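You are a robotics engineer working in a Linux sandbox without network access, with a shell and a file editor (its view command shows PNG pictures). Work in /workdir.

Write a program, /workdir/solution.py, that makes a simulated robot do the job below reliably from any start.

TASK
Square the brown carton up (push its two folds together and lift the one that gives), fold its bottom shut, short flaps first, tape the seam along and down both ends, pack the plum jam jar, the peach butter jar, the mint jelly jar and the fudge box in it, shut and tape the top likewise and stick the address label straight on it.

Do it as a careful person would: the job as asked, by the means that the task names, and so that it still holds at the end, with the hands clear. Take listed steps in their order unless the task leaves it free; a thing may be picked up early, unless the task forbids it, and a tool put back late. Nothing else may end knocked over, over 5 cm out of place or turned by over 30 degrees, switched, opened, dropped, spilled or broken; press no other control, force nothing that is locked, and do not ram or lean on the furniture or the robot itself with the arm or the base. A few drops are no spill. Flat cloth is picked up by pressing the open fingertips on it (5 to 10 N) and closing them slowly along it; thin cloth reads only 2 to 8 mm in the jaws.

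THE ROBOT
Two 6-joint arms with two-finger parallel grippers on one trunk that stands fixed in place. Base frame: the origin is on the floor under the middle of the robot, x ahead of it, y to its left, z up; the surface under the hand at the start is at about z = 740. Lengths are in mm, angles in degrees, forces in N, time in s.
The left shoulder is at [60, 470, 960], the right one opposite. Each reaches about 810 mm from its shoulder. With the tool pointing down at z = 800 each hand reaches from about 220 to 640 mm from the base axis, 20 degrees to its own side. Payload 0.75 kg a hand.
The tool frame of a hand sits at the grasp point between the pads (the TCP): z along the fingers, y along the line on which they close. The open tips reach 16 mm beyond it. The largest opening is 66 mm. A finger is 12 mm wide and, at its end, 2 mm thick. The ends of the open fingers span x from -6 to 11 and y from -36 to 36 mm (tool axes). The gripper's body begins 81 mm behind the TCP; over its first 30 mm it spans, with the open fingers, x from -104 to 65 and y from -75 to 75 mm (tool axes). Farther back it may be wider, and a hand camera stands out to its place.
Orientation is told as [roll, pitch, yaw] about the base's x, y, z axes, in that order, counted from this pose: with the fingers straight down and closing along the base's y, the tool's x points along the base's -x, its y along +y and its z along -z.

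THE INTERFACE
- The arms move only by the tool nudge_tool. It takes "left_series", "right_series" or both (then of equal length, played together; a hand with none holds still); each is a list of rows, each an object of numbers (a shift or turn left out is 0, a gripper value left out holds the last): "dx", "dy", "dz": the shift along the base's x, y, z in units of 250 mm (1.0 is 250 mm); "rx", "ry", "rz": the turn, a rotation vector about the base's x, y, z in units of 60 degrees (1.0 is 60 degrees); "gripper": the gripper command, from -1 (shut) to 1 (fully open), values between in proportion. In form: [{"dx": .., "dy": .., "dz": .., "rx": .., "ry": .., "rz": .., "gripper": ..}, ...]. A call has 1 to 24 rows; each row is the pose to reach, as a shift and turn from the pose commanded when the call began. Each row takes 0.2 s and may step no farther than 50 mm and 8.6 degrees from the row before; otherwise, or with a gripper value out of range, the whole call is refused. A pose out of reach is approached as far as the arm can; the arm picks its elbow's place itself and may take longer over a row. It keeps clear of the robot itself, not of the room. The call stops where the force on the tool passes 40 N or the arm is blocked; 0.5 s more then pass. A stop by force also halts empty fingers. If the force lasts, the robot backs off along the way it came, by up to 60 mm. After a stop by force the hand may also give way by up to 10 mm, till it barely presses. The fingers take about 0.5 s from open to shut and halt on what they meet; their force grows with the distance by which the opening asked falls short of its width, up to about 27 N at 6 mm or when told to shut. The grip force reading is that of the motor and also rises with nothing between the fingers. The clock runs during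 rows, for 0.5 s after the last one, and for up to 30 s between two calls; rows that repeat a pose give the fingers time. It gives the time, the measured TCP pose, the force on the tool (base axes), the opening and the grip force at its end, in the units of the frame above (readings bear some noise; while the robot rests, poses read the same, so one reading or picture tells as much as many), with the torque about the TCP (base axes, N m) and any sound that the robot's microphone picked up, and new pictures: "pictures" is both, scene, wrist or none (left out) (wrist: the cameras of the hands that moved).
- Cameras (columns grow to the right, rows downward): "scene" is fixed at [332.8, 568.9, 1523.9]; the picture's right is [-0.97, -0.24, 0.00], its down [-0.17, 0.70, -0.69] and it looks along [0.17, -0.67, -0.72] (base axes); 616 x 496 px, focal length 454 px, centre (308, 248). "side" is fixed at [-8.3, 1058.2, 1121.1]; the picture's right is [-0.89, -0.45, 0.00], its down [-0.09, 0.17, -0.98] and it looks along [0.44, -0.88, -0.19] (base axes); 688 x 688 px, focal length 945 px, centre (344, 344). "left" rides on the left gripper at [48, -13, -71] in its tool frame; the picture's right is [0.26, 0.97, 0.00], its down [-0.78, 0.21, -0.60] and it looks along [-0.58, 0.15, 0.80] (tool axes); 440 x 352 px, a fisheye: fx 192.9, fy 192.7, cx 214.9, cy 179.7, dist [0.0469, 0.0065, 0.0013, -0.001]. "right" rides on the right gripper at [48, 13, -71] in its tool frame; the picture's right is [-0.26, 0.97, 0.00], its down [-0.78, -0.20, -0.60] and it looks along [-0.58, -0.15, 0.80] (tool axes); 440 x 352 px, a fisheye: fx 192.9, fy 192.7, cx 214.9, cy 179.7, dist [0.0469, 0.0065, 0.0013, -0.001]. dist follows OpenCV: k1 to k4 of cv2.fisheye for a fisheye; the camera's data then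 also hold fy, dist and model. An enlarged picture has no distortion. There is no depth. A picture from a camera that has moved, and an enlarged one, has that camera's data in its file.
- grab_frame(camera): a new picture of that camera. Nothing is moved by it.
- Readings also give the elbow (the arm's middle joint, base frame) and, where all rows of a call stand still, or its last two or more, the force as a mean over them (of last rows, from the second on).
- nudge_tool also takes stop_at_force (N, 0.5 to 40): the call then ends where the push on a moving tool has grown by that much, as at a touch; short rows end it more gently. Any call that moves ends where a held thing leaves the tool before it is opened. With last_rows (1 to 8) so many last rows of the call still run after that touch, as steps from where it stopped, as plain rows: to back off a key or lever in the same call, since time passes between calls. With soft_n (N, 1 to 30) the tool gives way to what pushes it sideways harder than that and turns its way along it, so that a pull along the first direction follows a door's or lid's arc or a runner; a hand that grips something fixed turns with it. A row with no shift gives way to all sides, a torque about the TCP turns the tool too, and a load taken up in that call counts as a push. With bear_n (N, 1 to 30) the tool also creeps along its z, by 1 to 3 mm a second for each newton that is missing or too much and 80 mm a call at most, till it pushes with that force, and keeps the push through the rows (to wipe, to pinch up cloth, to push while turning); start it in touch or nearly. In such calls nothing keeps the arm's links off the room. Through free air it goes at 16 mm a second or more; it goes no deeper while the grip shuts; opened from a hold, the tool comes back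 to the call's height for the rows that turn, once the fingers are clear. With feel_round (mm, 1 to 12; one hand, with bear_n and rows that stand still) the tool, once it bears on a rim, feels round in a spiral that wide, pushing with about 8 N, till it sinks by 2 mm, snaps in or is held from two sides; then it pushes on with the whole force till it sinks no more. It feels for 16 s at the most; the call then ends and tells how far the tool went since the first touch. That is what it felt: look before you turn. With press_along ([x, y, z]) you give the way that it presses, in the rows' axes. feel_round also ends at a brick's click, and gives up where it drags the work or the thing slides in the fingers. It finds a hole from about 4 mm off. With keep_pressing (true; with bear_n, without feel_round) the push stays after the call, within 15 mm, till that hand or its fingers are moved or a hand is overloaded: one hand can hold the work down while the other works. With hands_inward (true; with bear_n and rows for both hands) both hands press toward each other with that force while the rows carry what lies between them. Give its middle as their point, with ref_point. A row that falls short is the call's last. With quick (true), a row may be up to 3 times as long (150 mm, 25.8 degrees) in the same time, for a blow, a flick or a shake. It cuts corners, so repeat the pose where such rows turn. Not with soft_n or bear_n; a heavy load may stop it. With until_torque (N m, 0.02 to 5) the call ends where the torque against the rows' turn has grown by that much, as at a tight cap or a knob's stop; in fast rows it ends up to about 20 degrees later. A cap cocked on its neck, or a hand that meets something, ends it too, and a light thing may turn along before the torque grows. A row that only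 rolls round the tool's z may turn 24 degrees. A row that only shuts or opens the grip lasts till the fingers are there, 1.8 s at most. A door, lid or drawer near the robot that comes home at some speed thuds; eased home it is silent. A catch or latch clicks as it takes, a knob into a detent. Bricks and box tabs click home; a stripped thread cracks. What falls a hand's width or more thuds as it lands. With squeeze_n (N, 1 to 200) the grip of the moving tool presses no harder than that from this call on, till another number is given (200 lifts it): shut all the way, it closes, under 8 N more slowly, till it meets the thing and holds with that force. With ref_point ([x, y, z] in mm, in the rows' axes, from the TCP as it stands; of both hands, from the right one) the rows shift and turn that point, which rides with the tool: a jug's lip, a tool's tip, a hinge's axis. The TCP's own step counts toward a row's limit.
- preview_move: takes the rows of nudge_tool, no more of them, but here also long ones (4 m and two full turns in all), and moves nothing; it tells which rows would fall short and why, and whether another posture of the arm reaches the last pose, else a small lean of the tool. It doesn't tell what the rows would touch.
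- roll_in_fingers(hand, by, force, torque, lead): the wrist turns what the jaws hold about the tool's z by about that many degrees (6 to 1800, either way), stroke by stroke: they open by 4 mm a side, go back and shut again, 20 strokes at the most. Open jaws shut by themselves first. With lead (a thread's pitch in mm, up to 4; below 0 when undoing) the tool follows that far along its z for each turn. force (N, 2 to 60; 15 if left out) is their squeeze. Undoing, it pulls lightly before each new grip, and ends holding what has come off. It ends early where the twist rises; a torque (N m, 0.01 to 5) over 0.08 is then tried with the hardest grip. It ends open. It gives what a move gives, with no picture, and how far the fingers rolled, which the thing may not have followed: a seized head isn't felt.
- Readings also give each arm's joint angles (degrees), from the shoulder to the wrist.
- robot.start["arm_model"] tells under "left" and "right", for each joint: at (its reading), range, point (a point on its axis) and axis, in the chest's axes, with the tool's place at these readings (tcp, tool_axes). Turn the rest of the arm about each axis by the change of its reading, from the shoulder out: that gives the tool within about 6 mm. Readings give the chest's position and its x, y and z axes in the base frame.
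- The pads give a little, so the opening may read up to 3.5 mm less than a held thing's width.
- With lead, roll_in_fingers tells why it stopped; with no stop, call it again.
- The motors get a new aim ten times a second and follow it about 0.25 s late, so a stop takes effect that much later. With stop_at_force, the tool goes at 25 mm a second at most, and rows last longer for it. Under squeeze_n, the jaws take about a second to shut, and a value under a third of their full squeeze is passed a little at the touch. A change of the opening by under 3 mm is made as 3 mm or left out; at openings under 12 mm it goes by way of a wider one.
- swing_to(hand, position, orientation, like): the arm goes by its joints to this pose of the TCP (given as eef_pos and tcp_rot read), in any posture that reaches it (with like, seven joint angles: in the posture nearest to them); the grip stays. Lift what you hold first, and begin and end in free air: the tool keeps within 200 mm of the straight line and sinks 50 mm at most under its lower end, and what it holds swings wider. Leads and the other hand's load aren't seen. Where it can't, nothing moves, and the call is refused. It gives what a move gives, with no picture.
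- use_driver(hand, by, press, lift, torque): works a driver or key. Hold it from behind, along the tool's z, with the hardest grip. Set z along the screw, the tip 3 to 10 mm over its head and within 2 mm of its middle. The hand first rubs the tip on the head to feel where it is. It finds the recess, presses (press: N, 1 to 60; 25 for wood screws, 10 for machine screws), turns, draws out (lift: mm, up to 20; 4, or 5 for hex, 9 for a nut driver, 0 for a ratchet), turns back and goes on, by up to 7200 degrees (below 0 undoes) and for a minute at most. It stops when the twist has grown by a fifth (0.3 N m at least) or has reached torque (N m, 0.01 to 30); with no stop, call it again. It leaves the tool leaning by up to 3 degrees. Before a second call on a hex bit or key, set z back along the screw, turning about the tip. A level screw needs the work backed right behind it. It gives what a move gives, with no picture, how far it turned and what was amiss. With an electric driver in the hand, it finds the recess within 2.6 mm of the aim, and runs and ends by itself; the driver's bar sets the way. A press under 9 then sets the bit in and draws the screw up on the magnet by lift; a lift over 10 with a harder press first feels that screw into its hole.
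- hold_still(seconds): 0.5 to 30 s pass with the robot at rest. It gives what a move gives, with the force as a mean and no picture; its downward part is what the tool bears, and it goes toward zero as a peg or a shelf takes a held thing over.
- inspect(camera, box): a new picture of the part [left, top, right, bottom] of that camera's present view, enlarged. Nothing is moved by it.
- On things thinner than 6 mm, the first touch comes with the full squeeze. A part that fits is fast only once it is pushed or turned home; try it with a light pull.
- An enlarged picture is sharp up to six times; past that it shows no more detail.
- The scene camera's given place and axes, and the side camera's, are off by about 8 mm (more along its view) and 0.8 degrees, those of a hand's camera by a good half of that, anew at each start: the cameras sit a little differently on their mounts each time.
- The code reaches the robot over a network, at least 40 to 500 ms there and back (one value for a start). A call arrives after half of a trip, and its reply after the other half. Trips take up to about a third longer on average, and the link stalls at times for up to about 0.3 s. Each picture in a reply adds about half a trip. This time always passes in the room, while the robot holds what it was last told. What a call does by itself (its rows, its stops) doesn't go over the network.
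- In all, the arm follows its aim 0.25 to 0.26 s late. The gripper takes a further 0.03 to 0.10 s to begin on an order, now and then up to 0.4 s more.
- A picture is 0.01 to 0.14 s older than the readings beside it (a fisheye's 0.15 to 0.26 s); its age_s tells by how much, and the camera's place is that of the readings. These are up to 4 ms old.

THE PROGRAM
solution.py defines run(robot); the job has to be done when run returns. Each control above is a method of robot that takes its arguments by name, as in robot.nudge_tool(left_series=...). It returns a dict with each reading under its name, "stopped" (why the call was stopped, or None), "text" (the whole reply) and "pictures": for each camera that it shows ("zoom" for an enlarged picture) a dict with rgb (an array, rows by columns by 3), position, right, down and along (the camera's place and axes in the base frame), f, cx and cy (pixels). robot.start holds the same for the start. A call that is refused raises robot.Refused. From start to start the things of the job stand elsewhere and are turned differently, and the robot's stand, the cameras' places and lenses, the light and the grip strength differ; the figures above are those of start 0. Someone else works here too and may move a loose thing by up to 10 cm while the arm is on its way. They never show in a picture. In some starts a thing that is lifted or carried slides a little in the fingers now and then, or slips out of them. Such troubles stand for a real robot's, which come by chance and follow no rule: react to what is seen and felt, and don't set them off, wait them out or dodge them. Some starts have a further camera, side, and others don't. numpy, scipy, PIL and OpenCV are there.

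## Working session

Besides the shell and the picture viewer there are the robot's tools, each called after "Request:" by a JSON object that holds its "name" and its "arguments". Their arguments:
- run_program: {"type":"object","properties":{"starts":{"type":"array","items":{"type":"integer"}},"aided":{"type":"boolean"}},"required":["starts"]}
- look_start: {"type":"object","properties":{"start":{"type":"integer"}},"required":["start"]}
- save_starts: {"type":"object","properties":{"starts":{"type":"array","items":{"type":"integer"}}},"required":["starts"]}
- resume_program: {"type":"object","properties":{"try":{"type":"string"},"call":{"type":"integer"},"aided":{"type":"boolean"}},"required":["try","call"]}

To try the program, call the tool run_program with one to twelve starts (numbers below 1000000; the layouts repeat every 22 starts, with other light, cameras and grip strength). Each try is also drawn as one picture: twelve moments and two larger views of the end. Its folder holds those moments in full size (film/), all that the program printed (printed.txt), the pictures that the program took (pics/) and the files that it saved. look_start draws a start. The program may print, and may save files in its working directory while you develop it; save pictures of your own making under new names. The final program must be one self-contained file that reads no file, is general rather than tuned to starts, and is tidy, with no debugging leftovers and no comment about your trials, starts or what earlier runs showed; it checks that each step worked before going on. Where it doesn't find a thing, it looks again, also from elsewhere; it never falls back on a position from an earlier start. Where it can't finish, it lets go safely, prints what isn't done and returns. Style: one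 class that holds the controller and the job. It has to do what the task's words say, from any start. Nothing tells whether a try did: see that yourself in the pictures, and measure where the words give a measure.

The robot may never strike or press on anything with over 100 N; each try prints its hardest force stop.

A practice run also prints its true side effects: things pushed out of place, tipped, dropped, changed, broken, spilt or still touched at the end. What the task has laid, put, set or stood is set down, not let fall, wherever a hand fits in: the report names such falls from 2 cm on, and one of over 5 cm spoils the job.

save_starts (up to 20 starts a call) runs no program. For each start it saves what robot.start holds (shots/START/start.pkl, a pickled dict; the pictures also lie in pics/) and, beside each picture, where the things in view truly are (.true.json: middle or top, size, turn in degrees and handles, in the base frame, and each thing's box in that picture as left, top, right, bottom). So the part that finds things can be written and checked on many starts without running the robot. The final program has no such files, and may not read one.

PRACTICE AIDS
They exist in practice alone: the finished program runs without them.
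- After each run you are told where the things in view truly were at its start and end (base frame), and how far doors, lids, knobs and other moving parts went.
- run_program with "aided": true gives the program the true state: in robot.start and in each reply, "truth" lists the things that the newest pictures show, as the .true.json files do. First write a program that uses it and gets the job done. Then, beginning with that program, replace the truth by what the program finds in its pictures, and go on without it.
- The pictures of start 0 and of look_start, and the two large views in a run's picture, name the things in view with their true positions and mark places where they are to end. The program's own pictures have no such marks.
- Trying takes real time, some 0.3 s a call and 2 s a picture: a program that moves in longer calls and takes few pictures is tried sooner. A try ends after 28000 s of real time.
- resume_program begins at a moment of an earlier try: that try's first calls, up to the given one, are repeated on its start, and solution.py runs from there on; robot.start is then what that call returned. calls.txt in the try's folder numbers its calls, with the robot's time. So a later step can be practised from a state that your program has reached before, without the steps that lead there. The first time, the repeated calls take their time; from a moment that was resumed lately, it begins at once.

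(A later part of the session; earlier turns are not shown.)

```bash
cd /workdir; ./st 84; ./lg 84 50 plum 140 | head -24; ./lg 84 52 open 150 | grep -v '^\[\|^! grip\|^dragged\|^room\|seen\|^err \[[^]]*\]\( -\?[0-9]\)\?$' | cut -c1-120 | head -90
```

```text
50 L6 plum 811 dr2 ga1 cr1 se42 | taped 6 4 7; plum:the plum jam jar could not be got at; plum:the plum jam jar could not be got at; plum:the plum jam jar could not be got at; plum:the plum jam jar could not be got at; plum:the plum jam jar could not be got at; plum:the plum jam jar could not be got at; plum:the plum jam jar could not be got at; plum:FAILED Unfinished('the plum jam jar could not be got at') ['achieve:1907']
52 L8 label 903 dr1 ga1 cr1 se1 | taped 5 5 8; taped 5 5 8; label:FAILED Unfinished('the carton was not found as it should be') ['achieve:1901', 'stick_label:1852', 'find_carton:2015', 'find_carton:1004']
56 L12 label 983 dr2 ga1 cr1 se1 | lane:stopped in row 4 (right hand): the arm was blocked; the commanded ; taped 5 5 8; taped 5 4 7; label:FAILED Unfinished('the carton was not found as it should be') ['achieve:1901', 'stick_label:1852', 'find_carton:2015', 'find_carton:1004']
62 L18 label 910 dr3 ga3 cr1 se1 | taped 5 5 8; top:blocked; taped 5 5 8; label:FAILED Unfinished('the carton was not found as it should be') ['achieve:1901', 'stick_label:1852', 'find_carton:2015', 'find_carton:1004']
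== plum 811
! seen plum jam jar 0.6 [1. 2. 0.] 0.0
err [466.2 -231.5]
! seen plum jam jar 0.47 [-12. 5. 0.] 0
! searched plum jam jar 0.43 [0. -1. 0.] 0
err [466.2 -232.5]
! seen plum jam jar 0.63 [-1. 1. 0.] 0
err [466.2 -232.5]
! seen plum jam jar 0.47 [-14. 7. 0.] 0
! searched plum jam jar 0.43 [-1. 1. 0.] 0
err [465.2 -231.5]
! seen plum jam jar 0.63 [0. 0. 0.] 0
err [465.2 -231.5]
! seen plum jam jar 0.47 [-13. 6. 0.] 0
! searched plum jam jar 0.43 [0. 0. 0.] 0
err [465.2 -231.5]
! seen plum jam jar 0.64 [0. 0. 0.] 0
err [465.2 -231.5]
! seen plum jam jar 0.47 [-14. 6. 0.] 0
! searched plum jam jar 0.43 [0. -1. 0.] 0
err [465.2 -232.5]
! seen plum jam jar 0.63 [0. 1. 0.] 0
err [465.2 -232.5]
! seen plum jam jar 0.47 [-14. 7. 0.] 0
== open 105
! carton tube [388.9 106.1 5.7 88.2] [] 0.91
err [-0.1 1.3] 0.4 true [88.]
! carton flat [395.6 31.1 5.8] [] 0.91
err [-0.3 -2. ] 0.5 true []
! carton flat [419. 20.7 -0.1] [] 0.9
err [-0.2 -1.3] 0.6 true []
floor [-0.5 -0.3] | l e[0 0 5] F[-8 5 9] o65 | r e[1 -1 5] F[-10 -7 13] o64
flat 351 | l e[4 9 0] F[-4 13 6] o66 | r e[5 -12 -4] F[-4 -12 2] o66
gave 10 | l e[7 15 0] F[-5 19 11] o66 | r e[3 -9 -4] F[0 -8 -2] o66
bent | l e[5 12 -16] F[-2 13 -6] o66 | r e[11 -16 9] F[2 -12 11] o66
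! carton tube [447.3 -3. -0.3 16.5] [] 0.93
err [0.7 -1.1] 0.4 true [16.]
== stand 208
pinched | l e[3 1 3] F[-2 6 6] o2 | r e[1 0 0] F[-1 -3 2] o2
stood | l e[-1 -1 4] F[9 -9 5] o2 | r e[1 -3 1] F[7 6 4] o2
! carton inverted [396.7 -5. -88.4 0.7] [3. -1. 1. 2.] 0.85
err [1.1 1.5] 0.3 true [1. 0. 1. -0. 0.]
== short 237
pushed | l e[-2 -6 7] F[5 -9 3] o61 | r e[-1 6 8] F[4 8 4] o61
! crease:1245 ['stopped in row 3 (right hand): the held thing left the tool; the commanded pose is now the measured one'
! crease:1245 ['stopped in row 2 (right hand): the held thing left the tool; the commanded pose is now the measured one'
! crease:1245 ['stopped in row 2 (right hand): the held thing left the tool; the commanded pose is now the measured one'
creased | l e[0 -1 1] F[1 -3 1] o9 | r e[1 -1 -1] F[1 2 0] o9
! carton inverted [403.8 -5. -87.9 0.7] [3. 0. 96. 96.] 0.88
err [0.2 0.7] -0.1 true [1. 0. 1. 94. 94.]
== bottom 273
pinched | l e[1 -1 0] F[-4 2 2] o2 | r e[-1 -1 1] F[1 2 0] o66
turned | l e[0 0 -1] F[-1 3 0] o2 | r e[-1 -1 1] F[2 1 1] o66
! carton inverted [399.6 -2.2 -25. 2.3] [5. -2. 101. 98.] 0.92
err [1.3 2.7] -0.3 true [3. 0. 1. 94. 93.]
folded right | l e[5 4 -2] F[1 5 3] o2 | r e[2 2 10] F[-3 -4 11] o0
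rolled | l e[3 3 -2] F[2 -3 0] o2 | r e[2 2 10] F[-3 -3 11] o0
hold | l e[2 -6 21] F[2 -1 15] o0 | r e[2 1 -3] F[3 4 0] o50
! carton inverted [404.3 1.9 -23.4 1.8] [92. 90. 14. 92.] 0.86
err [0.5 0. ] 0.4 true [2. 84. 91. 96. 93.]
hold | l e[4 -5 21] F[1 0 15] o0 | r e[-1 -3 22] F[4 3 1] o22
! taped 5 5 8
! carton inverted [404.3 0.7 -23.6 0.6] [94. 69. 85. 85.] 0.84
err [0.6 0.4] -0.8 true [2. 90. 91. 96. 93.]
== tip1 454
squeezed | l e[9 11 -6] F[5 9 -3] o66 | r e[1 -5 -1] F[-6 -12 4] o66
turned -0.5 | l e[15 9 0] F[6 10 0] o66 | r e[2 -3 -2] F[-6 -13 3] o66
set down | l e[16 8 4] F[2 13 6] o66 | r e[-1 -3 0] F[-7 -13 7] o65
! carton lying [405.3 -5. -22.4] [] 0.84
err [2.7 -0.4] -0.6 true []
== tip2 491
squeezed | l e[10 11 1] F[4 11 -1] o66 | r e[2 -4 0] F[-8 -14 6] o65
turned 3.4 | l e[9 11 -1] F[5 13 1] o66 | r e[5 -6 -6] F[-4 -15 3] o66
set down | l e[11 10 1] F[-2 16 6] o66 | r e[4 -7 -5] F[-5 -17 4] o66
! carton upright [406.7 -5.3 -23.7 -0.9] [4. -3. 1. 4.] 0.87
err [1.7 0.6] 0.1 true [-2. 1. -0. 0. 0.]
== plum 525
picked plum jam jar 30.0 0 | l e[1 0 7] F[0 -2 0] o66 | r e[2 0 1] F[-5 -3 2] o51
in | l e[0 0 9] F[1 -1 0] o66 | r e[1 2 9] F[0 1 0] o51
down | l e[0 0 9] F[1 0 0] o66 | r e[3 3 11] F[0 -1 2] o51
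== peach 564
! carton upright [411.9 0.3 -21.9 -0.2] [3. -3. 2. 3.] 0.83
err [3.3 0.8] -0.2 true [-2. 0. -0. 0. 0.] plum[-55 40 -59]1
picked peach butter jar -15.0 0 | l e[0 1 0] F[-5 1 2] o51 | r e[-1 0 6] F[1 1 0] o66
in | l e[1 0 0] F[0 0 -1] o51 | r e[-1 -1 8] F[1 2 0] o66
down | l e[1 -1 3] F[1 0 2] o51 | r e[-1 -1 8] F[1 2 0] o66
== mint 608
! carton upright [411.2 0.2 -22.5 -0.8] [3. -2. 1. 4.] 0.82
err [2.7 0.5] -0.7 true [-2. 0. -0. 0. 0.] plum[-55 40 -60] peac[-56 -37 -60]
picked mint jelly jar 30.0 0 | l e[-1 1 1] F[2 -1 0] o66 | r e[1 -1 0] F[-4 -1 2] o51
in | l e[-1 1 2] F[1 -1 0] o66 | r e[0 -1 -1] F[1 0 0] o51
down | l e[-2 1 3] F[1 -2 0] o66 | r e[-1 -1 -3] F[0 0 1] o51
== fudge 650
! carton upright [411.5 0.6 -21.9 -0.9] [2. 1. -2. 1.] 0.77
err [1.9 0.5] -0.1 true [-2. -1. -0. 0. 0.] plum[-56 40 -60] peac[-58 -36 -60] mint[60 36 -60]
picked fudge box -13.0 8 | l e[-1 0 0] F[1 -1 0] o66 | r e[2 -1 0] F[-4 -1 3] o44
! aside fudge box [620. -480. 740.]
down | l e[-1 0 0] F[0 0 0] o66 | r e[3 -1 2] F[-4 0 3] o44
! carton upright [410.2 1.2 -22.1 -1.7] [1. 1. -0. 2.] 0.77
err [0.5 0.6] -0.4 true [-2. -1. -0. 0. 0.] plum[-56 40 -60] peac[-58 -36 -60] mint[60 36 -60]
picked fudge box -30.0 0 | l e[0 0 1] F[0 0 0] o66 | r e[3 -2 3] F[-4 -1 2] o44
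in | l e[0 0 1] F[0 0 0] o66 | r e[0 -1 1] F[1 1 0] o44
down | l e[0 0 1] F[0 0 0] o66 | r e[3 -1 6] F[-1 -2 6] o44
== top 725
! carton upright [411.2 1.2 -22.4 -0.8] [2. -0. 2. 3.] 0.76
err [1.4 1. ] -0.7 true [-2. -1. -0. 0. 0.] plum[-62 42 -60] peac[-60 -36 -60] mint[72 38 -60] fudg[3 23 -76]
near | l e[-1 -4 10] F[-4 2 11] o0 | r e[6 -3 4] F[-2 -7 2] o66
far | l e[-1 -4 10] F[-4 3 12] o0 | r e[4 1 8] F[-3 -4 6] o66
both | l e[1 -1 -1] F[2 -3 -1] o0 | r e[3 2 6] F[-2 -6 5] o66
folded left | l e[4 -7 17] F[-1 -1 14] o0 | r e[3 2 3] F[-1 -2 3] o66
folded right | l e[5 -6 18] F[-1 0 14] o0 | r e[4 2 9] F[-2 -4 13] o0
hold | l e[3 -8 22] F[0 0 15] o0 | r e[2 0 -2] F[4 3 0] o50
! carton upright [411.5 -0.8 -22.4 -0.5] [92. 92. 10. 27.] 0.88
err [2. -0.3] 0.3 true [-2. 85. 90. 90. 90.] plum[-62 42 -60] peac[-60 -37 -60] mint[72 37 -60] fudg[3 23 -76]
```

```bash
cd /workdir && ls && wc -l src/*
```

```text
data
exp
lg
lib.py
mk
old
pics
pv
runs
shots
solution.py
src
st
start0
tools
view
  289 src/a_geometry.py
  263 src/b_control.py
   87 src/c_calibrate.py
   90 src/d_see.py
  144 src/e_fit.py
  138 src/j_find.py
  246 src/k_open.py
  216 src/m_pack.py
  167 src/n_shut.py
  173 src/o_tape.py
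   65 src/p_label.py
   53 src/x_job.py
 1931 total
```

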